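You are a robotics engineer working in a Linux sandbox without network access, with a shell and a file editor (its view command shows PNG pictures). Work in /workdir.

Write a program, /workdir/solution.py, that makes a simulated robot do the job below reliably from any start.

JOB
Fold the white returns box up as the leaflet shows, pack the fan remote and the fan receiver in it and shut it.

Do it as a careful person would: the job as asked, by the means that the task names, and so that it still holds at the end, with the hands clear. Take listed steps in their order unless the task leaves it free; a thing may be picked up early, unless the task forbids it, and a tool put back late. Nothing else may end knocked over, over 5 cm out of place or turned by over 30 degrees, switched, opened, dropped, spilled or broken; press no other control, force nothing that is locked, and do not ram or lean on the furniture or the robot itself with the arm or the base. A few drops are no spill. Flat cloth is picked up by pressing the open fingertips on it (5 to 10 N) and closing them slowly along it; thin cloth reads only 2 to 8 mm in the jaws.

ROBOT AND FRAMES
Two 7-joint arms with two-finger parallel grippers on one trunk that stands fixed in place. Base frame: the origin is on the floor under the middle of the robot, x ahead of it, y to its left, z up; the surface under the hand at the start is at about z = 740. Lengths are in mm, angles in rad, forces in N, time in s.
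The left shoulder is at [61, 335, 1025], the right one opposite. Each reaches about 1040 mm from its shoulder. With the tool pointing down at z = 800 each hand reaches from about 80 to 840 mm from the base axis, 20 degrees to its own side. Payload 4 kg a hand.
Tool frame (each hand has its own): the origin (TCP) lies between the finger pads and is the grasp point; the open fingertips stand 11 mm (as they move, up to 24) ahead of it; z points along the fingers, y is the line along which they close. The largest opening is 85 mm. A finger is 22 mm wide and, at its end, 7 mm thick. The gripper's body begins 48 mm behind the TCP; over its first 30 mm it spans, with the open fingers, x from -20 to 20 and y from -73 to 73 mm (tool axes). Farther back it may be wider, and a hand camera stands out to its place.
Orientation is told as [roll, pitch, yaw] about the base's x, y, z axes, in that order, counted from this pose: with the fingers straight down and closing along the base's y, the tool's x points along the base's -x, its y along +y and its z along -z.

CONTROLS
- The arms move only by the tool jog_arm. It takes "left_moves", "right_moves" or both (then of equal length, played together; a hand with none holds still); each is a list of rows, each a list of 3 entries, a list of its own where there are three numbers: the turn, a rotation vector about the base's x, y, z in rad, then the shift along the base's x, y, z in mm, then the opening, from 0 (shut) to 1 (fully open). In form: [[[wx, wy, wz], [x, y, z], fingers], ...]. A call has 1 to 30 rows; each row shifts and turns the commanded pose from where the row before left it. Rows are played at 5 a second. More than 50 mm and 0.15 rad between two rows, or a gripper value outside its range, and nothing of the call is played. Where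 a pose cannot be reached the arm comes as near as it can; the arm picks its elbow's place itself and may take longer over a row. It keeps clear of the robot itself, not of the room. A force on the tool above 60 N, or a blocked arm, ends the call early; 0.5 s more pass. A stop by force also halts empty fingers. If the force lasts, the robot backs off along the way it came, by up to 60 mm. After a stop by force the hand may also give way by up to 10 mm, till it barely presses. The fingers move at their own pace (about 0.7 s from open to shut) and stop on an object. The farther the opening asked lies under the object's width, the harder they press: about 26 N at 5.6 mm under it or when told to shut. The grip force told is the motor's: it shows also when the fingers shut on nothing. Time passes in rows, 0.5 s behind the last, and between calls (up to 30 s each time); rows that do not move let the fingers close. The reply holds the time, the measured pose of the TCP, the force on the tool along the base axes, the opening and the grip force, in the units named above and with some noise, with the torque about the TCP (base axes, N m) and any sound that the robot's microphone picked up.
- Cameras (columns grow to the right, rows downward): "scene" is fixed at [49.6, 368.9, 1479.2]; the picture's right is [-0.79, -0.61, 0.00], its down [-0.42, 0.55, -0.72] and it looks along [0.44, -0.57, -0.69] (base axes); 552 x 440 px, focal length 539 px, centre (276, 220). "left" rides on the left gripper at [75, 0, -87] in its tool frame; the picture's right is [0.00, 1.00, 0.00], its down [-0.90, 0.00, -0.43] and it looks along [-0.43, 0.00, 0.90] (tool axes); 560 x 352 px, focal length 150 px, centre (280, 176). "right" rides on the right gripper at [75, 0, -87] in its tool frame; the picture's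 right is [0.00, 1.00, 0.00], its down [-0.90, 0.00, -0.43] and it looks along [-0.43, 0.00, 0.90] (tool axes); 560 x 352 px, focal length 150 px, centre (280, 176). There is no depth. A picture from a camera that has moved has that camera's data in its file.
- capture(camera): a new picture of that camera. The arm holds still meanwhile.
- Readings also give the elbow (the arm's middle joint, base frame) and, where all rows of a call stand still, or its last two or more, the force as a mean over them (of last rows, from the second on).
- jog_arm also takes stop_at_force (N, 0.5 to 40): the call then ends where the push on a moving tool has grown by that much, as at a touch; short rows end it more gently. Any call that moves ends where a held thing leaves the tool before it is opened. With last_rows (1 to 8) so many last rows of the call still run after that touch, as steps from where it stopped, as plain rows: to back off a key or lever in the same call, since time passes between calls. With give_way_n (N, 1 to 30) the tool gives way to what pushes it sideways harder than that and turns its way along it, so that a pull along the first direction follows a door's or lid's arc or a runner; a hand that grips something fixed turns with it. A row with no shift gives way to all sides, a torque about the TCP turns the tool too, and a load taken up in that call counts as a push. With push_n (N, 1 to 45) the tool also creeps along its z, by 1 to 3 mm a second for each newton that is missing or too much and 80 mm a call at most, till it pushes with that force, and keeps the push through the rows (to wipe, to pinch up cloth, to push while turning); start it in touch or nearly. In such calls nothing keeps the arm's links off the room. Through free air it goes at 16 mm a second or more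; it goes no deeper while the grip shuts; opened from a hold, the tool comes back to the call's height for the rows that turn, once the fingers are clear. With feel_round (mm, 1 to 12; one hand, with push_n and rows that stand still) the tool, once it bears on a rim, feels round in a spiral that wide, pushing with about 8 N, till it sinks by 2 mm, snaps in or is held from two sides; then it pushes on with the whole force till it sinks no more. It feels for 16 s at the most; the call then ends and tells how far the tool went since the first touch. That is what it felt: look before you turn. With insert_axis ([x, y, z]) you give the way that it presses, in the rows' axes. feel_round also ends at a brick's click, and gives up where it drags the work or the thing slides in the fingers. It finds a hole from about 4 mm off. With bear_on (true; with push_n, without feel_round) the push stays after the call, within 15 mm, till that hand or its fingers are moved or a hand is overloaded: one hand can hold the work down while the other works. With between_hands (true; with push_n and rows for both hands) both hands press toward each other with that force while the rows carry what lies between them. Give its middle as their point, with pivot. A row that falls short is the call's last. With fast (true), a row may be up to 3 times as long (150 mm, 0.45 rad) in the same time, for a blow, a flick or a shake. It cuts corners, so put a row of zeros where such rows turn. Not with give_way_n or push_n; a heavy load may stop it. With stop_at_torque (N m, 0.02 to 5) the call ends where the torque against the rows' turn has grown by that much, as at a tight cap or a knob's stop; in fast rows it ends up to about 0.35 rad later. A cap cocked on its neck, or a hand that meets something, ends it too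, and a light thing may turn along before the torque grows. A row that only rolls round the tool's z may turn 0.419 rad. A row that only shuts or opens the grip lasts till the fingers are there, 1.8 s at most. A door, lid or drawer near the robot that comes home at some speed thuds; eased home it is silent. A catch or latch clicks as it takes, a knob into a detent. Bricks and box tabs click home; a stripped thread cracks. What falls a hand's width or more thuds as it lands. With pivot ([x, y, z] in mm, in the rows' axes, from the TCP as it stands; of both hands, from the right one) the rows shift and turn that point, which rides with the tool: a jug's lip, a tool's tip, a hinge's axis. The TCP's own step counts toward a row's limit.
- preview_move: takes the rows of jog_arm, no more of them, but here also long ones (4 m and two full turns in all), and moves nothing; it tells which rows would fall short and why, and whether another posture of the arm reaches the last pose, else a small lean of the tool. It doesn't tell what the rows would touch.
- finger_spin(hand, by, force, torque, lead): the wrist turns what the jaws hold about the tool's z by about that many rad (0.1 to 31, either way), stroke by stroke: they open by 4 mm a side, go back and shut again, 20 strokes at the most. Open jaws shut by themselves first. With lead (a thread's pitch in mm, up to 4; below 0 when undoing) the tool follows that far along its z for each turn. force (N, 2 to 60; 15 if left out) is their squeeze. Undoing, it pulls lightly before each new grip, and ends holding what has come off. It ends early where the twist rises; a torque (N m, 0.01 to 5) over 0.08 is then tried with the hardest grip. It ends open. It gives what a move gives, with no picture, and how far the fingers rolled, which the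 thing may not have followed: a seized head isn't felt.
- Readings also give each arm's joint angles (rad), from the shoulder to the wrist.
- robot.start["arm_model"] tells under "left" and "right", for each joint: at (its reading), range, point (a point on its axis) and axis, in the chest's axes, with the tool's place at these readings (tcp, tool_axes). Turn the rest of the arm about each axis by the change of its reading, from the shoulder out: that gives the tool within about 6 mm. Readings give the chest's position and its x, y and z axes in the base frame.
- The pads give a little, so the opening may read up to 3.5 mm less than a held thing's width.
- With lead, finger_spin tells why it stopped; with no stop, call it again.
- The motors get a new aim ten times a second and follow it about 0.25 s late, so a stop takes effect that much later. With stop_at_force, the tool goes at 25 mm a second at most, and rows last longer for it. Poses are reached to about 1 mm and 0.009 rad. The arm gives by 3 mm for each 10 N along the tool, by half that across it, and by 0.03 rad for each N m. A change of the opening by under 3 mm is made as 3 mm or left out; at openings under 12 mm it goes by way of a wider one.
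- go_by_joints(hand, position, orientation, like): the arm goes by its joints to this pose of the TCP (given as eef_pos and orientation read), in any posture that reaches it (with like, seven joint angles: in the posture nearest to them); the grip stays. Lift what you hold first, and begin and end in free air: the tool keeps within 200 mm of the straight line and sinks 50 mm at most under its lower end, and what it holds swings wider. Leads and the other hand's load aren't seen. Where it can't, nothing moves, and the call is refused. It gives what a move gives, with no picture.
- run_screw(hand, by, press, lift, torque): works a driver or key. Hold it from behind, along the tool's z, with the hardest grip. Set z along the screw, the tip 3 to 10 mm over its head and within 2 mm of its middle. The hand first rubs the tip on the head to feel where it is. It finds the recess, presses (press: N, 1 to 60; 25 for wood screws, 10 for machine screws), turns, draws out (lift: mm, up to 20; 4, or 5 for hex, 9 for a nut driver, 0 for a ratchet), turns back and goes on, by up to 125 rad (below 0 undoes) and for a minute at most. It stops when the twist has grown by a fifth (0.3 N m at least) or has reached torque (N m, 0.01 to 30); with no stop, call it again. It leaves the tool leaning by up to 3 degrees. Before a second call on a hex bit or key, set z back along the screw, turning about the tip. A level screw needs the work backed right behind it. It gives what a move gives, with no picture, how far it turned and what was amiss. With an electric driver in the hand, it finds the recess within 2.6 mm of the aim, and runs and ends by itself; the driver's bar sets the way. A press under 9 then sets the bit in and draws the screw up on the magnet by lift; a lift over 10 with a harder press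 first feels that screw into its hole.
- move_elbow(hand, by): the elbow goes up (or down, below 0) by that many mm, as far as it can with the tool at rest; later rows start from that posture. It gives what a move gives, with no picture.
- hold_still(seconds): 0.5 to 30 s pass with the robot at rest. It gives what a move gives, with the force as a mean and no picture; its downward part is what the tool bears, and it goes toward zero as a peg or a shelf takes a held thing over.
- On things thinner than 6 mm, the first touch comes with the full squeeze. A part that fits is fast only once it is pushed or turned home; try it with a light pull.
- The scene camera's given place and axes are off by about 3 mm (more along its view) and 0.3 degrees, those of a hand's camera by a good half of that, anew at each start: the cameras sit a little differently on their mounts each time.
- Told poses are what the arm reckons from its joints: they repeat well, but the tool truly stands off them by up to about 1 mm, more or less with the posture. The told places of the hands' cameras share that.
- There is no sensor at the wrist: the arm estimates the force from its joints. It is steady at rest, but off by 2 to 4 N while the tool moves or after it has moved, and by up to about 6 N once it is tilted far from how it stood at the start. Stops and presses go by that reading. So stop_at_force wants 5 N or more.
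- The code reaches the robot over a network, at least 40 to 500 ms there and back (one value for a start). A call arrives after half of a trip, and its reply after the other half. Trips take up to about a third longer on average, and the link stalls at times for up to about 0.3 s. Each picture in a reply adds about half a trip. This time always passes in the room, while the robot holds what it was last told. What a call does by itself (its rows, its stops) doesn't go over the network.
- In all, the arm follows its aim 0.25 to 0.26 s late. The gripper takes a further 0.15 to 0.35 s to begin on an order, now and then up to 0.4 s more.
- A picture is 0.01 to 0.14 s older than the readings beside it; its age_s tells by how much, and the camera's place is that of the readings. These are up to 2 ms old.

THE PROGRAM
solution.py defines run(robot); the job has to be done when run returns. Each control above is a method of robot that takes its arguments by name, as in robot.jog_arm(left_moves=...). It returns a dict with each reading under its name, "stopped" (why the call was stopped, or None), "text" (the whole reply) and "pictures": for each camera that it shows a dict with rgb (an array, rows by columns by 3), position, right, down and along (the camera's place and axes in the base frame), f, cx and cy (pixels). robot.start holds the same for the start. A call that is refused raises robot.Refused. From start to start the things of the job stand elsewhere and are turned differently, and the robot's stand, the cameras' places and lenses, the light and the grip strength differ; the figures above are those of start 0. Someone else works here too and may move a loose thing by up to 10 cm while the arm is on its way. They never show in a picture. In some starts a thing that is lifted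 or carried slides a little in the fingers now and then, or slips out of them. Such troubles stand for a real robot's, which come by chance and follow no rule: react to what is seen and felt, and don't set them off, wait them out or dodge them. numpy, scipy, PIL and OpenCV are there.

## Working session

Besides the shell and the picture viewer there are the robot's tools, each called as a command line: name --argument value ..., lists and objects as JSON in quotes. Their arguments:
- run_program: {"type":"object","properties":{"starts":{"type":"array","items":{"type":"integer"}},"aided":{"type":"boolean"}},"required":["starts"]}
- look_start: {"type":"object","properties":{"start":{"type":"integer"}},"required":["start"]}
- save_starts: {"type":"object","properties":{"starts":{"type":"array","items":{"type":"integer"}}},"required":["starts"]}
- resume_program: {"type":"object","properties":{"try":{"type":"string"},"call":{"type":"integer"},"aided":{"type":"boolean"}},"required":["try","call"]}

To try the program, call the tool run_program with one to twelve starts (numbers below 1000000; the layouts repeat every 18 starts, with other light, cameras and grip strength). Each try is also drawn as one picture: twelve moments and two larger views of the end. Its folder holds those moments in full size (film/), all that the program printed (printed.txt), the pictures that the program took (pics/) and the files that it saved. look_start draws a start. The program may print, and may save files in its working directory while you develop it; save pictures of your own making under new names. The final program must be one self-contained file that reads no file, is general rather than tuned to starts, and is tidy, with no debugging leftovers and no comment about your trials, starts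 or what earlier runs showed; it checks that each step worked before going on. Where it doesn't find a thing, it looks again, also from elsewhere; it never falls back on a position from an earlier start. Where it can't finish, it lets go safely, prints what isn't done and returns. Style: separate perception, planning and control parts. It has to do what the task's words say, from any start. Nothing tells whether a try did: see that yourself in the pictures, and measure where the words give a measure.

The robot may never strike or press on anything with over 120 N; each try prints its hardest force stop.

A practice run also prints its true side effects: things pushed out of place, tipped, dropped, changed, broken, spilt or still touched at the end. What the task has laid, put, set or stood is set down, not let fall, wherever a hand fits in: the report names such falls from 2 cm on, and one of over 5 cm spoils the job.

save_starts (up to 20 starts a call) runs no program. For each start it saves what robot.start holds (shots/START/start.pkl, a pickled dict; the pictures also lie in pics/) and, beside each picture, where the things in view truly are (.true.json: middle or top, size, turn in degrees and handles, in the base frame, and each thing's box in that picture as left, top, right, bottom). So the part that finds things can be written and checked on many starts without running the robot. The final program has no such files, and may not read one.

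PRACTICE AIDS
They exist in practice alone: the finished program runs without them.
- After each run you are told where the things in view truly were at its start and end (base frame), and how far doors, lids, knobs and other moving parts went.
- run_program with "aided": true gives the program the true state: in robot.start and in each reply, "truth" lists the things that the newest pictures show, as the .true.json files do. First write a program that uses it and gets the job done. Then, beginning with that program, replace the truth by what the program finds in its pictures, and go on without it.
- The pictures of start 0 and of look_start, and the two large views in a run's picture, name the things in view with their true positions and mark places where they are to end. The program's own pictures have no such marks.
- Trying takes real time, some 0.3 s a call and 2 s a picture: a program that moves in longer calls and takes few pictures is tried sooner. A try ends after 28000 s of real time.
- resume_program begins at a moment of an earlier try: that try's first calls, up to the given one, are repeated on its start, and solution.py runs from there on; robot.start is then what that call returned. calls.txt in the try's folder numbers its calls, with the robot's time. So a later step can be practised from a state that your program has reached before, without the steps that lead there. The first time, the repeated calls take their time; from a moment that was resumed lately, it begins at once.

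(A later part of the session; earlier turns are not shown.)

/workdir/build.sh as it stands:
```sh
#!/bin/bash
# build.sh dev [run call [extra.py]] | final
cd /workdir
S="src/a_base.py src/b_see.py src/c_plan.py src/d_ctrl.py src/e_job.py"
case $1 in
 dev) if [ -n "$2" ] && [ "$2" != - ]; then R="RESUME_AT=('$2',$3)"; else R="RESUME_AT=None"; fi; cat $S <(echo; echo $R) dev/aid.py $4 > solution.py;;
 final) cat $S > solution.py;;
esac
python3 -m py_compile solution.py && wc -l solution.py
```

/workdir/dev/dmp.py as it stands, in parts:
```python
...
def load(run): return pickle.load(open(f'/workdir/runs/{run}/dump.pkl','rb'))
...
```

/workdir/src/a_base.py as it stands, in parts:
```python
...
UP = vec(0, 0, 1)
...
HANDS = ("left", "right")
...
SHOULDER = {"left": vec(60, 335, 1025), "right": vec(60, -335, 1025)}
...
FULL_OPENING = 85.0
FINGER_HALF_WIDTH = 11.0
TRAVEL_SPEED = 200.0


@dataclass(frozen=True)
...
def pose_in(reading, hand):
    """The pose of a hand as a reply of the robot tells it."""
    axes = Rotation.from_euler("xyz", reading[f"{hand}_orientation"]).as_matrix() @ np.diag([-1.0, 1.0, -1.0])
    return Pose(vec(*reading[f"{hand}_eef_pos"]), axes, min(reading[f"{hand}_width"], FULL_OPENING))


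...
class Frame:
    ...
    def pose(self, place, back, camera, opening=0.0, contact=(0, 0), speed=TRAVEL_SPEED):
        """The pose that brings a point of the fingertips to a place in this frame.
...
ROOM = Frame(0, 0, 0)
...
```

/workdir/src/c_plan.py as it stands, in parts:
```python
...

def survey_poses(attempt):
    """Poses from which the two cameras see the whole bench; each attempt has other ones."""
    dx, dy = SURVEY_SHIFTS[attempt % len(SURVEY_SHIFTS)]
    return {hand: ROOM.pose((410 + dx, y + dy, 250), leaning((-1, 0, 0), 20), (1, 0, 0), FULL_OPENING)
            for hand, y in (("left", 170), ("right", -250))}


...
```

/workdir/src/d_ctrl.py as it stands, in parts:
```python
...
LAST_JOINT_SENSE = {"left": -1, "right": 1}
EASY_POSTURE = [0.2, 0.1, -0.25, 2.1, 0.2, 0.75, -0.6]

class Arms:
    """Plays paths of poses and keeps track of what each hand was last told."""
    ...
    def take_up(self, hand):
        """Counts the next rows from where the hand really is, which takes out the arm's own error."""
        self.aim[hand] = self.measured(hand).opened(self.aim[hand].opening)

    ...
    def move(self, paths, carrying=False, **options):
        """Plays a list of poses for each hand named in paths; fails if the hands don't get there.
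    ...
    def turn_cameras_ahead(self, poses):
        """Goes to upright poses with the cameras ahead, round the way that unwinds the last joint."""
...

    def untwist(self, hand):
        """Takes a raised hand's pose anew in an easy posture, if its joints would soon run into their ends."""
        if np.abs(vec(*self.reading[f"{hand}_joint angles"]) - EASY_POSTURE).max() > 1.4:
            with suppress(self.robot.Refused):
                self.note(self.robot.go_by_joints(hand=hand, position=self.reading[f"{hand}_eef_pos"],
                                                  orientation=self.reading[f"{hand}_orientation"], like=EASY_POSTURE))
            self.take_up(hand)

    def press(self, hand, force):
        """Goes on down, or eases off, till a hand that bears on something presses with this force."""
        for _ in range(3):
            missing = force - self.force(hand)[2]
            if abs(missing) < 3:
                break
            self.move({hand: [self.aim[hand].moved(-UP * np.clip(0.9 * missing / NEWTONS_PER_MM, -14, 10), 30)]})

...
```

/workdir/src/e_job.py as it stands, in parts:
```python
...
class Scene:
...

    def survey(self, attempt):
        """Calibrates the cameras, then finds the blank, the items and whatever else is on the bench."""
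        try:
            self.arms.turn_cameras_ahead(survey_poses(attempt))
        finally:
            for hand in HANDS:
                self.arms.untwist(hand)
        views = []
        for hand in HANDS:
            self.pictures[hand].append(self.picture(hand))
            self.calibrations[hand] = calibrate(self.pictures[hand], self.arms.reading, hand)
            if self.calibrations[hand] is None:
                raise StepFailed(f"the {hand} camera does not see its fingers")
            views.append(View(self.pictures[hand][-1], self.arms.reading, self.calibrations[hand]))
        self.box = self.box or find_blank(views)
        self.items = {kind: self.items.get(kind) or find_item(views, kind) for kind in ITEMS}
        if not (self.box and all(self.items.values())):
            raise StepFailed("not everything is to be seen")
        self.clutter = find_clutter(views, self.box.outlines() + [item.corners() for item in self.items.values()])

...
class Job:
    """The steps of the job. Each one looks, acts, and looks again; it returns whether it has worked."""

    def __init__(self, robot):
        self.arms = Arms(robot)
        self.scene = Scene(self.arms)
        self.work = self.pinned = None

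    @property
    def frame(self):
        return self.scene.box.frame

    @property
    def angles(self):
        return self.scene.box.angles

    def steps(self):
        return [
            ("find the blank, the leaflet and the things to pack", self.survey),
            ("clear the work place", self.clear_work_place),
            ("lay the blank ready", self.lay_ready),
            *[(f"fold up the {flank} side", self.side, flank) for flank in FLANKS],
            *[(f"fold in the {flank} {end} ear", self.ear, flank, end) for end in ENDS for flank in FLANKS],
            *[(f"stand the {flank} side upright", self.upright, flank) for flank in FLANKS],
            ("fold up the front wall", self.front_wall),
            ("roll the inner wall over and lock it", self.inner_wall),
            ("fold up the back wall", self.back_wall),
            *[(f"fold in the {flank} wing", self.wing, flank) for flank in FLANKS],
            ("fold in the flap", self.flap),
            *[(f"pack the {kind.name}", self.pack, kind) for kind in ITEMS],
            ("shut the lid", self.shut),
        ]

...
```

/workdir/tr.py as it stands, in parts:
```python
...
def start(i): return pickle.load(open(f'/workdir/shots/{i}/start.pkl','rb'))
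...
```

run_program --starts '[161,1187,1047]'

```text
start 161: the program ran to its end; ended at 118 s after 62 calls; force stops 0; side effects: none; picture: runs/066_start161/film.png
truly, at the start (base frame, mm): white returns box middle [487.0, -76.0, 741.0], turned 122.0 degrees; fan remote middle [471.0, 224.0, 748.0], turned 179.0 degrees; white returns box inside top [486.0, -76.0, 743.0], turned 122.0 degrees; fan receiver middle [586.0, 247.0, 749.0], turned -79.0 degrees; white returns box back wall middle [399.0, -130.0, 741.0], turned to -0.0 degrees (shut 90.0, open 0.0); white returns box left back ear middle [459.0, -226.0, 741.0], turned to 0.0 degrees (shut 90.0, open 0.0); white returns box left side middle [546.0, -172.0, 741.0], turned to -0.0 degrees (shut 90.0, open 0.0); white returns box right back ear middle [341.0, -33.0, 741.0], turned to 0.0 degrees (shut 90.0, open 0.0); white returns box lid middle [316.0, -181.0, 741.0], turned to -0.0 degrees (shut 90.0, open 0.0); white returns box right front ear middle [515.0, 74.0, 741.0], turned to -0.0 degrees (shut 90.0, open 0.0); white returns box right side middle [428.0, 21.0, 741.0], turned to 0.0 degrees (shut 90.0, open 0.0); white returns box left lid wing middle [366.0, -270.0, 741.0], turned to 0.0 degrees (shut 90.0, open 0.0); white returns box front wall middle [575.0, -21.0, 741.0], turned to -0.0 degrees (shut 90.0, open 0.0); white returns box right lid wing middle [259.0, -96.0, 741.0], turned to 0.0 degrees (shut 90.0, open 0.0); white returns box left front ear middle [634.0, -118.0, 741.0], turned to -0.0 degrees (shut 90.0, open 0.0); white returns box wall top middle [601.0, -6.0, 741.0], turned to -0.0 degrees (shut 90.0, open 0.0)
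truly, at the end (base frame, mm): white returns box middle [487.0, -76.0, 741.0], turned 122.0 degrees; fan remote middle [449.0, 280.0, 748.0], turned 90.0 degrees; white returns box inside top [486.0, -76.0, 743.0], turned 122.0 degrees; fan receiver middle [589.0, 281.0, 749.0], turned -90.0 degrees; white returns box back wall middle [399.0, -130.0, 741.0], turned to -0.0 degrees (shut 90.0, open 0.0); white returns box right back ear middle [341.0, -33.0, 741.0], turned to 0.0 degrees (shut 90.0, open 0.0); white returns box lid middle [316.0, -181.0, 741.0], turned to -0.0 degrees (shut 90.0, open 0.0); white returns box inner wall middle [626.0, 10.0, 741.0], turned to -0.0 degrees (shut 90.0, open 0.0); white returns box wall top middle [601.0, -6.0, 741.0], turned to -0.0 degrees (shut 90.0, open 0.0); white returns box right front ear middle [515.0, 74.0, 741.0], turned to -0.0 degrees (shut 90.0, open 0.0); white returns box front wall middle [575.0, -21.0, 741.0], turned to -0.0 degrees (shut 90.0, open 0.0); white returns box right lid wing middle [259.0, -96.0, 741.0], turned to 0.0 degrees (shut 90.0, open 0.0); white returns box right side middle [428.0, 21.0, 741.0], turned to 0.0 degrees (shut 90.0, open 0.0); white returns box left back ear middle [459.0, -226.0, 741.0], turned to 0.0 degrees (shut 90.0, open 0.0); white returns box left lid wing middle [366.0, -270.0, 741.0], turned to 0.0 degrees (shut 90.0, open 0.0); white returns box left side middle [546.0, -172.0, 741.0], turned to -0.0 degrees (shut 90.0, open 0.0)
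truly, parts that move: white returns box back wall turns from 90 (shut) to 0 (open) degrees: -0 at the start, -0 to -0 on the way, -0 at the end; white returns box left back ear turns from 90 (shut) to 0 (open) degrees: 0 at the start, 0 to 0 on the way, 0 at the end; white returns box left side turns from 90 (shut) to 0 (open) degrees: -0 at the start, -0 to -0 on the way, -0 at the end; white returns box right back ear turns from 90 (shut) to 0 (open) degrees: 0 at the start, 0 to 0 on the way, 0 at the end; white returns box lid turns from 90 (shut) to 0 (open) degrees: -0 at the start, -0 to -0 on the way, -0 at the end; white returns box right front ear turns from 90 (shut) to 0 (open) degrees: -0 at the start, -0 to -0 on the way, -0 at the end; white returns box right side turns from 90 (shut) to 0 (open) degrees: 0 at the start, 0 to 0 on the way, 0 at the end; white returns box left lid wing turns from 90 (shut) to 0 (open) degrees: 0 at the start, 0 to 0 on the way, 0 at the end
  failed: the left hand did not get to its place
retry lay_ready  0 # 33
  failed: the left hand did not get to its place
retry lay_ready  1 # 38
  failed: the left hand did not get to its place
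retry lay_ready  2 # 43
  failed: the left hand did not get to its place
retry lay_ready  3 # 48
  failed: the left hand did not get to its place
retry lay_ready  4 # 53
  failed: the left hand did not get to its place
retry lay_ready  5 # 58
Could not lay the blank ready: the left hand did not get to its place.
Not done: lay the blank ready; fold up the far side; fold up the near side; fold in the far back ear; fold in the near back ear; fold in the far front ear; fold in the near front ear; stand the far side upright; stand the near side upright; fold up the front wall; roll the inner wall over and lock it; fold up the back wall; fold in the far wing; fold in the near wing; fold in the flap; pack the fan receiver; pack the fan remote; shut the lid.
real 128 angles

start 1187: the program ran to its end; ended at 119 s after 62 calls; force stops 0; side effects: none; picture: runs/066_start1187/film.png
truly, at the start (base frame, mm): white returns box middle [487.0, -76.0, 741.0], turned 122.0 degrees; fan remote middle [471.0, 224.0, 748.0], turned 179.0 degrees; white returns box inside top [486.0, -76.0, 743.0], turned 122.0 degrees; fan receiver middle [586.0, 247.0, 749.0], turned -79.0 degrees; white returns box back wall middle [399.0, -130.0, 741.0], turned to -0.0 degrees (shut 90.0, open 0.0); white returns box right side middle [428.0, 21.0, 741.0], turned to 0.0 degrees (shut 90.0, open 0.0); white returns box right back ear middle [341.0, -33.0, 741.0], turned to 0.0 degrees (shut 90.0, open 0.0); white returns box left side middle [546.0, -172.0, 741.0], turned to -0.0 degrees (shut 90.0, open 0.0); white returns box front wall middle [575.0, -21.0, 741.0], turned to -0.0 degrees (shut 90.0, open 0.0); white returns box left back ear middle [459.0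, -226.0, 741.0], turned to 0.0 degrees (shut 90.0, open 0.0); white returns box wall top middle [601.0, -6.0, 741.0], turned to -0.0 degrees (shut 90.0, open 0.0); white returns box right front ear middle [515.0, 74.0, 741.0], turned to -0.0 degrees (shut 90.0, open 0.0); white returns box lid middle [316.0, -181.0, 741.0], turned to -0.0 degrees (shut 90.0, open 0.0); white returns box left front ear middle [634.0, -118.0, 741.0], turned to -0.0 degrees (shut 90.0, open 0.0); white returns box inner wall middle [626.0, 10.0, 741.0], turned to -0.0 degrees (shut 90.0, open 0.0); white returns box right lid wing middle [259.0, -96.0, 741.0], turned to 0.0 degrees (shut 90.0, open 0.0)
truly, at the end (base frame, mm): white returns box middle [487.0, -76.0, 741.0], turned 122.0 degrees; fan remote middle [449.0, 280.0, 748.0], turned 90.0 degrees; white returns box inside top [486.0, -76.0, 743.0], turned 122.0 degrees; fan receiver middle [590.0, 280.0, 749.0], turned -90.0 degrees; white returns box back wall middle [399.0, -130.0, 741.0], turned to -0.0 degrees (shut 90.0, open 0.0); white returns box inner wall middle [626.0, 10.0, 741.0], turned to -0.0 degrees (shut 90.0, open 0.0); white returns box wall top middle [601.0, -6.0, 741.0], turned to -0.0 degrees (shut 90.0, open 0.0); white returns box front wall middle [575.0, -21.0, 741.0], turned to -0.0 degrees (shut 90.0, open 0.0); white returns box right front ear middle [515.0, 74.0, 741.0], turned to -0.0 degrees (shut 90.0, open 0.0); white returns box right back ear middle [341.0, -33.0, 741.0], turned to 0.0 degrees (shut 90.0, open 0.0); white returns box lid middle [316.0, -181.0, 741.0], turned to -0.0 degrees (shut 90.0, open 0.0); white returns box right lid wing middle [259.0, -96.0, 741.0], turned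 to 0.0 degrees (shut 90.0, open 0.0); white returns box right side middle [428.0, 21.0, 741.0], turned to 0.0 degrees (shut 90.0, open 0.0); white returns box left back ear middle [459.0, -226.0, 741.0], turned to 0.0 degrees (shut 90.0, open 0.0); white returns box left lid wing middle [366.0, -270.0, 741.0], turned to 0.0 degrees (shut 90.0, open 0.0); white returns box left front ear middle [634.0, -118.0, 741.0], turned to -0.0 degrees (shut 90.0, open 0.0)
truly, parts that move: white returns box back wall turns from 90 (shut) to 0 (open) degrees: -0 at the start, -0 to -0 on the way, -0 at the end; white returns box right side turns from 90 (shut) to 0 (open) degrees: 0 at the start, 0 to 0 on the way, 0 at the end; white returns box right back ear turns from 90 (shut) to 0 (open) degrees: 0 at the start, 0 to 0 on the way, 0 at the end; white returns box left side turns from 90 (shut) to 0 (open) degrees: -0 at the start, -0 to -0 on the way, -0 at the end; white returns box front wall turns from 90 (shut) to 0 (open) degrees: -0 at the start, -0 to -0 on the way, -0 at the end; white returns box left back ear turns from 90 (shut) to 0 (open) degrees: 0 at the start, 0 to 0 on the way, 0 at the end; white returns box wall top turns from 90 (shut) to 0 (open) degrees: -0 at the start, -0 to -0 on the way, -0 at the end; white returns box right front ear turns from 90 (shut) to 0 (open) degrees: -0 at the start, -0 to -0 on the way, -0 at the end
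  failed: the left hand did not get to its place
retry lay_ready  0 # 33
  failed: the left hand did not get to its place
retry lay_ready  1 # 38
  failed: the left hand did not get to its place
retry lay_ready  2 # 43
  failed: the left hand did not get to its place
retry lay_ready  3 # 48
  failed: the left hand did not get to its place
retry lay_ready  4 # 53
  failed: the left hand did not get to its place
retry lay_ready  5 # 58
Could not lay the blank ready: the left hand did not get to its place.
Not done: lay the blank ready; fold up the far side; fold up the near side; fold in the far back ear; fold in the near back ear; fold in the far front ear; fold in the near front ear; stand the far side upright; stand the near side upright; fold up the front wall; roll the inner wall over and lock it; fold up the back wall; fold in the far wing; fold in the near wing; fold in the flap; pack the fan receiver; pack the fan remote; shut the lid.
real 127 angles

start 1047: the program ran to its end; ended at 521 s after 231 calls; force stops 0; side effects: none; picture: runs/066_start1047/film.png
truly, at the start (base frame, mm): white returns box middle [375.0, -408.0, 741.0], turned -160.0 degrees; fan remote middle [459.0, -66.0, 748.0], turned 89.0 degrees; white returns box inside top [376.0, -410.0, 743.0], turned -160.0 degrees; fan receiver middle [577.0, 136.0, 749.0], turned 109.0 degrees; white returns box back wall middle [410.0, -505.0, 741.0], turned to -0.0 degrees (shut 90.0, open 0.0); white returns box right back ear middle [304.0, -543.0, 741.0], turned to 0.0 degrees (shut 90.0, open 0.0); white returns box right side middle [269.0, -446.0, 741.0], turned to -0.0 degrees (shut 90.0, open 0.0); white returns box left back ear middle [516.0, -466.0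, 741.0], turned to 0.0 degrees (shut 90.0, open 0.0); white returns box left side middle [482.0, -370.0, 741.0], turned to -0.0 degrees (shut 90.0, open 0.0); white returns box lid middle [443.0, -598.0, 741.0], turned to 0.0 degrees (shut 90.0, open 0.0); white returns box front wall middle [341.0, -311.0, 741.0], turned to -0.0 degrees (shut 90.0, open 0.0); white returns box right lid wing middle [348.0, -635.0, 741.0], turned to 0.0 degrees (shut 90.0, open 0.0); insulating tape middle [790.0, 550.0, 749.0], turned -75.0 degrees; white returns box right front ear middle [234.0, -350.0, 741.0], turned to -0.0 degrees (shut 90.0, open 0.0); white returns box left lid wing middle [541.0, -566.0, 741.0], turned to 0.0 degrees (shut 90.0, open 0.0); white returns box wall top middle [330.0, -283.0, 741.0], turned to -0.0 degrees (shut 90.0, open 0.0)
truly, at the end (base frame, mm): white returns box wall top middle [429.0, 87.0, 795.0], turned to 85.4 degrees (shut 90.0, open 0.0); white returns box front wall middle [429.0, 90.0, 768.0], turned to 89.5 degrees (shut 90.0, open 0.0); white returns box lid flap middle [430.0, 79.0, 773.0], turned to 87.5 degrees (shut 90.0, open 0.0); white returns box inner wall middle [430.0, 83.0, 769.0], turned to 93.8 degrees (shut 90.0, open 0.0); white returns box back wall middle [435.0, -64.0, 768.0], turned to 87.6 degrees (shut 90.0, open 0.0); white returns box left front ear middle [487.0, 89.0, 768.0], turned to 89.6 degrees (shut 90.0, open 0.0); white returns box lid middle [432.0, 6.0, 795.0], turned to 92.2 degrees (shut 90.0, open 0.0); white returns box right lid wing middle [350.0, 7.0, 775.0], turned to 89.3 degrees (shut 90.0, open 0.0); white returns box right side middle [345.0, 10.0, 768.0], turned to 89.3 degrees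 (shut 90.0, open 0.0); white returns box left lid wing middle [514.0, 13.0, 775.0], turned to 89.2 degrees (shut 90.0, open 0.0); white returns box left side middle [519.0, 17.0, 768.0], turned to 89.3 degrees (shut 90.0, open 0.0); box leaflet middle [720.0, -309.0, 873.0], turned -86.0 degrees
truly, parts that move: white returns box back wall turns from 90 (shut) to 0 (open) degrees: -0 at the start, -0 to 90.5 on the way, 87.6 at the end; white returns box right back ear turns from 90 (shut) to 0 (open) degrees: 0 at the start, -12.6 to 172 on the way, 89.4 at the end; white returns box right side turns from 90 (shut) to 0 (open) degrees: -0 at the start, -0 to 140.7 on the way, 89.3 at the end; white returns box left back ear turns from 90 (shut) to 0 (open) degrees: 0 at the start, -9.4 to 172 on the way, 89.4 at the end; white returns box left side turns from 90 (shut) to 0 (open) degrees: -0 at the start, -0 to 139.2 on the way, 89.3 at the end; white returns box lid turns from 90 (shut) to 0 (open) degrees: 0 at the start, -0.1 to 92.2 on the way, 92.2 at the end; white returns box front wall turns from 90 (shut) to 0 (open) degrees: -0 at the start, -0 to 90.6 on the way, 89.5 at the end; white returns box right lid wing turns from 90 (shut) to 0 (open) degrees: 0 at the start, 0 to 164.7 on the way, 89.3 at the end
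retry lay_ready  0 # 38
The box is folded, packed and shut.
real 757 angles
```

```bash
cd /workdir; head -24 runs/066_start161/log.txt | cut -c1-1300; head -6 runs/066_start161/calls.txt; grep -A14 'STEP lay_ready  try0' runs/066_start161/log.txt | cut -c1-250
```

```text
STEP survey  try0 #0 t0
      q [[2.47, -0.03, 1.92, 2.07, 0.29, 0.78, -0.73], [0.14, -0.04, -0.16, 2.13, 0.14, 0.73, -0.4]]
      T time: 5.3 | left_eef_pos: [406.5, 169.5, 1001.2] | left_orientation: [0.0, 0.349, -3.14] | left_ft_force: [-0.1, 0.3, -0.6] | left_ft_torque: [-0.13, -0.06, -0.24] | left_width: 85.2 | left_gripper_force: 0.1 | left_joint angles: [2.471, -0.026, 1.918, 2.073, 0.291, 0.778, -0.73] | left_elbow: [71.8, 322.0, 1446.1] | right_eef_pos: [407.1, -250.1, 1000.0] | right_orientation: [-0.005, 0.348, 3.136] | right_ft_force: [-1.7, 1.2, -1.6] | right_ft_torque: [-0.12, -0.16, 0.06] | right_width: 85.2 | right_gripper_force: 0.0 | right_joint angles: [0.14, -0.044, -0.162, 2.126, 0.14, 0.73, -0.398] | right_elbow: [42.0, -337.9, 1444.9] | left joints allow a turn about the tool's z of: [4.887, -2.269] | right joints allow a turn about the tool's z of: [2.618, -3.491] | chest position: [-0.0, 0.1, 1024.8] | chest axes: [[1.0, 0.0, 0.0], [0.0, 1.0, 0.0001], [0.0, -0.0001, 1.0]]
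   #1 t5 turn_cameras_ahead 
      q [[2.36, -0.04, 1.78, 2.07, 0.33, 0.79, -0.77], [0.14, -0.04, -0.16, 2.13, 0.14, 0.73, -0.4]]
      T time: 12.0 | left_eef_pos: [406.5, 169.7, 1001.7] | left_orientation: [-0.005, 0.349, 3.14] | left_ft_force: [0.6, -0.7, 0.8] | left_ft_torque: [0.05, 0.13, -0.07] | left_width: 85.2 | left_gripper_force: 0.1 | left_joint angles: [2.363, -0.045, 1.784, 2.07, 0.332, 0.794, -0.771] | left_elbow: [77.9, 329.9, 1445.3] | right_eef_pos: [407.0, -249.8, 999.8] | right_orientation: [-0.003, 0.347, 3.138] | right_ft_force: [-0.7, 1.0, -0.9] | right_ft_torque: [-0.05, -0.09, -0.09] | right_width: 85.2 | right_gripper_force: 0.2 | right_joint angles: [0.141, -0.044, -0.164, 2.126, 0.14, 0.73, -0.396] | right_elbow: [42.0, -337.9, 1444.9] | chest position: [-0.0, 0.2, 1024.8] | chest axes: [[1.0, 0.0, 0.0], [0.0, 1.0, 0.0], [0.0, 0.0, 1.0]]
   mount left [ 0.5  1.7 -0.1]
   mount right [-0.1 -0.2 -0.6]
   [1] box 487.1 -74.7 121.9 m0.83  (0.6s)
   [1] item fan receiver w50 marks1 m0.90 (587 247 191)
   [1] item fan remote w45 marks6 m0.67 (471 225 269)
   work Frame(x=470.0, y=10, yaw=180) leaflet None
  -> True
STEP clear_work_place  try0 #4 t12
      q [[2.7, -0.8, 2.16, 1.64, 0.73, 1.11, -0.74], [0.14, -0.04, -0.16, 2.13, 0.14, 0.73, -0.4]]
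   #5 t20 go 
   [2] item fan receiver w50 marks1 m0.95 (587 246 191)
      q [[2.81, -0.98, 2.31, 1.53, 0.8, 1.01, -0.91], [0.14, -0.04, -0.16, 2.13, 0.14, 0.73, -0.4]]
   #7 t24 go 
   [3] item fan receiver w50 marks1 m0.90 (586 246 190)
      q [[2.8, -0.97, 2.32, 1.55, 0.81, 0.99, -0.92], [0.14, -0.04, -0.16, 2.13, 0.14, 0.73, -0.4]]
   #9 t28 pick_up 
      q [[2.82, -1.0, 2.36, 1.55, 0.82, 0.94, -0.92], [0.14, -0.04, -0.16, 2.13, 0.14, 0.73, -0.4]]
   #10 t29 lower 
1 5.3 s jog_arm
2 12.0 s go_by_joints
3 12.3 s capture
4 12.7 s capture
5 20.3 s jog_arm
6 20.5 s capture
STEP lay_ready  try0 #30 t69
      q [[2.38, -0.7, 1.84, 2.1, 0.83, 1.01, -0.99], [0.45, 0.28, -0.22, 2.0, 0.12, 0.73, -1.76]]
   #31 t74 go 
   [8] box 486.3 -75.2 121.9 m0.72  (0.4s)
      q [[3.06, -1.19, 1.6, 1.26, 1.24, 1.61, -1.18], [0.22, 0.28, -0.39, 2.03, 0.12, 0.83, -0.93]]
   FAIL the left hand did not get to its place
   #33 t78 go 
  failed: the left hand did not get to its place
  -> None
      q [[3.06, -1.1, 1.66, 1.22, 1.13, 1.6, -1.13], [0.22, 0.28, -0.39, 2.03, 0.12, 0.83, -0.93]]
   #34 t80 lift l:e(-1 3 0) F(-1 -1 -2) 
      q [[3.06, -1.1, 1.66, 1.22, 1.13, 1.6, -1.13], [0.21, 0.22, -0.4, 1.96, 0.08, 0.94, -0.89]]
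   #35 t82 lift 
STEP lay_ready  try1 #35 t82
      q [[3.06, -1.1, 1.66, 1.22, 1.13, 1.6, -1.13], [0.45, 0.29, -0.22, 1.99, 0.12, 0.74, -1.76]]
```

```bash
cd /workdir; cat > solution.py <<'EOF'
import numpy as np
def run(robot):
    E=[0.2, 0.1, -0.25, 2.1, 0.2, 0.75, -0.6]
    def go(p,o,like):
        try:
            r=robot.go_by_joints(hand='left',position=p,orientation=o,like=like)
            print(p,'like',like,'->',np.round(r['left_joint angles'],2).tolist(),r['time'],r['left_eef_pos'],r['stopped'],[l for l in r['text'].split('\n') if not l.startswith(('left_','right_','chest','time'))])
        except robot.Refused as e: print(p,'refused',e)
    go([406.5,169.5,1001.2],[0,0.349,3.14],[0.45,0.04,-0.12,2.07,0.27,0.78,-0.75])
    go([406.5,169.5,1001.2],[0,0.349,3.14],E)
    go([450,200,1001.2],[0,0,3.14],[0.2,0.4,-0.25,1.7,0.1,1.1,-0.6])
    go([406.5,169.5,1001.2],[0,0.349,3.14],E)
EOF
```

```text
(no output)
```

resume_program --try "066_start161" --call 1

```text
start 161: the program ran to its end; ended at 27 s after 4 calls; force stops 0; side effects: none; picture: runs/067_start161/film.png
truly, at the start (base frame, mm): white returns box middle [487.0, -76.0, 741.0], turned 122.0 degrees; fan remote middle [471.0, 224.0, 748.0], turned 179.0 degrees; white returns box inside top [486.0, -76.0, 743.0], turned 122.0 degrees; fan receiver middle [586.0, 247.0, 749.0], turned -79.0 degrees; white returns box back wall middle [399.0, -130.0, 741.0], turned to -0.0 degrees (shut 90.0, open 0.0); white returns box left back ear middle [459.0, -226.0, 741.0], turned to 0.0 degrees (shut 90.0, open 0.0); white returns box left side middle [546.0, -172.0, 741.0], turned to -0.0 degrees (shut 90.0, open 0.0); white returns box right back ear middle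 [341.0, -33.0, 741.0], turned to 0.0 degrees (shut 90.0, open 0.0); white returns box lid middle [316.0, -181.0, 741.0], turned to -0.0 degrees (shut 90.0, open 0.0); white returns box right front ear middle [515.0, 74.0, 741.0], turned to -0.0 degrees (shut 90.0, open 0.0); white returns box right side middle [428.0, 21.0, 741.0], turned to 0.0 degrees (shut 90.0, open 0.0); white returns box left lid wing middle [366.0, -270.0, 741.0], turned to 0.0 degrees (shut 90.0, open 0.0); white returns box front wall middle [575.0, -21.0, 741.0], turned to -0.0 degrees (shut 90.0, open 0.0); white returns box right lid wing middle [259.0, -96.0, 741.0], turned to 0.0 degrees (shut 90.0, open 0.0); white returns box left front ear middle [634.0, -118.0, 741.0], turned to -0.0 degrees (shut 90.0, open 0.0); white returns box wall top middle [601.0, -6.0, 741.0], turned to -0.0 degrees (shut 90.0, open 0.0)
truly, at the end (base frame, mm): white returns box middle [487.0, -76.0, 741.0], turned 122.0 degrees; fan remote middle [471.0, 224.0, 748.0], turned 179.0 degrees; white returns box inside top [486.0, -76.0, 743.0], turned 122.0 degrees; fan receiver middle [586.0, 247.0, 749.0], turned -79.0 degrees; white returns box left lid wing middle [366.0, -270.0, 741.0], turned to 0.0 degrees (shut 90.0, open 0.0); white returns box left back ear middle [459.0, -226.0, 741.0], turned to 0.0 degrees (shut 90.0, open 0.0); white returns box lid middle [316.0, -181.0, 741.0], turned to -0.0 degrees (shut 90.0, open 0.0); white returns box back wall middle [399.0, -130.0, 741.0], turned to -0.0 degrees (shut 90.0, open 0.0); white returns box right front ear middle [515.0, 74.0, 741.0], turned to -0.0 degrees (shut 90.0, open 0.0); white returns box right side middle [428.0, 21.0, 741.0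], turned to 0.0 degrees (shut 90.0, open 0.0); white returns box left side middle [546.0, -172.0, 741.0], turned to -0.0 degrees (shut 90.0, open 0.0); white returns box lid flap middle [236.0, -230.0, 741.0], turned to -0.0 degrees (shut 90.0, open 0.0); white returns box right lid wing middle [259.0, -96.0, 741.0], turned to 0.0 degrees (shut 90.0, open 0.0); white returns box right back ear middle [341.0, -33.0, 741.0], turned to 0.0 degrees (shut 90.0, open 0.0); white returns box front wall middle [575.0, -21.0, 741.0], turned to -0.0 degrees (shut 90.0, open 0.0); white returns box left front ear middle [634.0, -118.0, 741.0], turned to -0.0 degrees (shut 90.0, open 0.0)
truly, parts that move: white returns box back wall turns from 90 (shut) to 0 (open) degrees: -0 at the start, -0 to -0 on the way, -0 at the end; white returns box left back ear turns from 90 (shut) to 0 (open) degrees: 0 at the start, 0 to 0 on the way, 0 at the end; white returns box left side turns from 90 (shut) to 0 (open) degrees: -0 at the start, -0 to -0 on the way, -0 at the end; white returns box right back ear turns from 90 (shut) to 0 (open) degrees: 0 at the start, 0 to 0 on the way, 0 at the end; white returns box lid turns from 90 (shut) to 0 (open) degrees: -0 at the start, -0 to -0 on the way, -0 at the end; white returns box right front ear turns from 90 (shut) to 0 (open) degrees: -0 at the start, -0 to -0 on the way, -0 at the end; white returns box right side turns from 90 (shut) to 0 (open) degrees: 0 at the start, 0 to 0 on the way, 0 at the end; white returns box left lid wing turns from 90 (shut) to 0 (open) degrees: 0 at the start, 0 to 0 on the way, 0 at the end
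[406.5, 169.5, 1001.2] like [0.45, 0.04, -0.12, 2.07, 0.27, 0.78, -0.75] -> [2.39, -0.03, 1.83, 2.07, 0.3, 0.78, -0.74] 11.6 [406.8, 169.7, 1001.6] None []
[406.5, 169.5, 1001.2] like [0.2, 0.1, -0.25, 2.1, 0.2, 0.75, -0.6] -> [2.31, -0.04, 1.74, 2.08, 0.31, 0.78, -0.75] 17.8 [406.3, 170.2, 1001.3] None []
[450, 200, 1001.2] like [0.2, 0.4, -0.25, 1.7, 0.1, 1.1, -0.6] -> [0.07, 0.31, -0.34, 1.66, 0.11, 1.19, -0.43] 24.5 [449.8, 199.7, 1001.2] None []
[406.5, 169.5, 1001.2] like [0.2, 0.1, -0.25, 2.1, 0.2, 0.75, -0.6] -> [0.23, 0.05, -0.37, 2.04, 0.3, 0.79, -0.78] 26.6 [406.3, 169.7, 1001.1] None []
```

```bash
cd /workdir; python3 - <<'EOF'
p='src/d_ctrl.py'; s=open(p).read()
s=s.replace('EASY_POSTURE = [0.2, 0.1, -0.25, 2.1, 0.2, 0.75, -0.6]','EASY_POSTURE = [0.2, 0.4, -0.25, 1.7, 0.1, 1.1, -0.6]')
old=s[s.index('    def untwist(self, hand):'):s.index('    def press(self, hand, force):')]
new='''    def is_twisted(self, hand):
        """Whether the shoulder or the wrist is turned about, so that a joint would soon run into its end."""
        return np.abs(self.reading[f"{hand}_joint angles"][0:5:2]).max() > 1.9

    def untwist(self, hand, pose):
        """Goes by the joints to a pose in an easy posture; the hand swings, so it first goes to that place."""
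        with suppress(StepFailed):
            self.move({hand: [replace(self.aim[hand], position=pose.position)]})
        with suppress(self.robot.Refused):
            self.note(self.robot.go_by_joints(hand=hand, position=pose.position.tolist(),
                                              orientation=pose.orientation.tolist(), like=EASY_POSTURE))
        self.take_up(hand)

'''
s=s.replace(old,new)
open(p,'w').write(s)

p='src/a_base.py'; s=open(p).read()
s=s.replace('''TRAVEL_SPEED = 200.0
''','''TRAVEL_SPEED = 200.0
FINGERS_DOWN = np.diag([-1.0, 1.0, -1.0])
''')
s=s.replace('''    @property
    def wrist(self):''','''    @property
    def orientation(self):
        return Rotation.from_matrix(self.axes @ FINGERS_DOWN).as_euler("xyz")

    @property
    def wrist(self):''')
s=s.replace('''.as_matrix() @ np.diag([-1.0, 1.0, -1.0])''','''.as_matrix() @ FINGERS_DOWN''')
open(p,'w').write(s)

p='src/c_plan.py'; s=open(p).read()
s=s.replace('''def survey_poses(attempt):''','''def open_air_pose(hand):
    """An upright pose high over the bench, with room all round."""
    return ROOM.pose((450, 0.7 * SHOULDER[hand][1], 260), UP, (1, 0, 0), FULL_OPENING)


def survey_poses(attempt):''')
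open(p,'w').write(s)

p='src/e_job.py'; s=open(p).read()
s=s.replace('''        try:
            self.arms.turn_cameras_ahead(survey_poses(attempt))
        finally:
            for hand in HANDS:
                self.arms.untwist(hand)
''','''        self.arms.turn_cameras_ahead(survey_poses(attempt))
''')
s=s.replace('''            ("find the blank, the leaflet and the things to pack", self.survey),
''','''            ("get the arms into an easy posture", self.ease_arms),
            ("find the blank, the leaflet and the things to pack", self.survey),
''')
s=s.replace('''    def survey(self, attempt):
        self.scene.survey(attempt)
''','''    def ease_arms(self, attempt):
        """An arm that stays twisted still reaches most places, so the job goes on with it in the end."""
        for hand in filter(self.arms.is_twisted, HANDS):
            self.arms.untwist(hand, open_air_pose(hand))
        return attempt == 2 or not any(map(self.arms.is_twisted, HANDS))

    def survey(self, attempt):
        self.scene.survey(attempt)
''')
open(p,'w').write(s)
EOF
cat > dev/x7.py <<'EOF'

_note=Arms.note
def note(s,reply):
    _note(s,reply)
    if STEP[0].split()[0] in('ease_arms','survey'):
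        print('q',STEP[0],reply['time'],[np.round(reply[f'{h}_joint angles'],1).tolist() for h in HANDS],[l for l in reply['text'].split('\n') if not l.startswith(('left_','right_','chest','time')) and 'allow' not in l])
Arms.note=note
_steps0=Job.steps
Job.steps=lambda s:_steps0(s)[:4]
_run2=run
def run(robot):
    s=robot.start; k=int(s['left_eef_pos'][0]*10)%2
    if abs(s['left_joint angles'][0])<2:
        for h in HANDS:
            q=np.array(s[f'{h}_joint angles']); f=lambda a:a-np.pi*np.sign(a)
            if (h=='left')==bool(k): q[0],q[1],q[2]=f(q[0]),-q[1],f(q[2])
            else: q[4],q[5],q[6]=f(q[4]),-q[5],f(q[6])
            try:
                r=robot.go_by_joints(hand=h,position=s[f'{h}_eef_pos'],orientation=s[f'{h}_orientation'],like=q.clip(-3,3).tolist())
                robot.start=dict(robot.start,**{a:b for a,b in r.items() if a!='pictures'}); print('twisted',h,np.round(r[f'{h}_joint angles'],1).tolist())
            except robot.Refused as e: print('refused',e)
    _run2(robot)
EOF
./build.sh dev - - dev/x7.py; python3 - <<'EOF'
import pickle
for k in (1000,1001,1002,1003,1004,1005): print(k,int(pickle.load(open(f'/workdir/shots/{k}/start.pkl','rb'))['left_eef_pos'][0]*10)%2)
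EOF
```

```text
1871 solution.py
1000 0
1001 0
1002 0
1003 1
1004 1
1005 1
```

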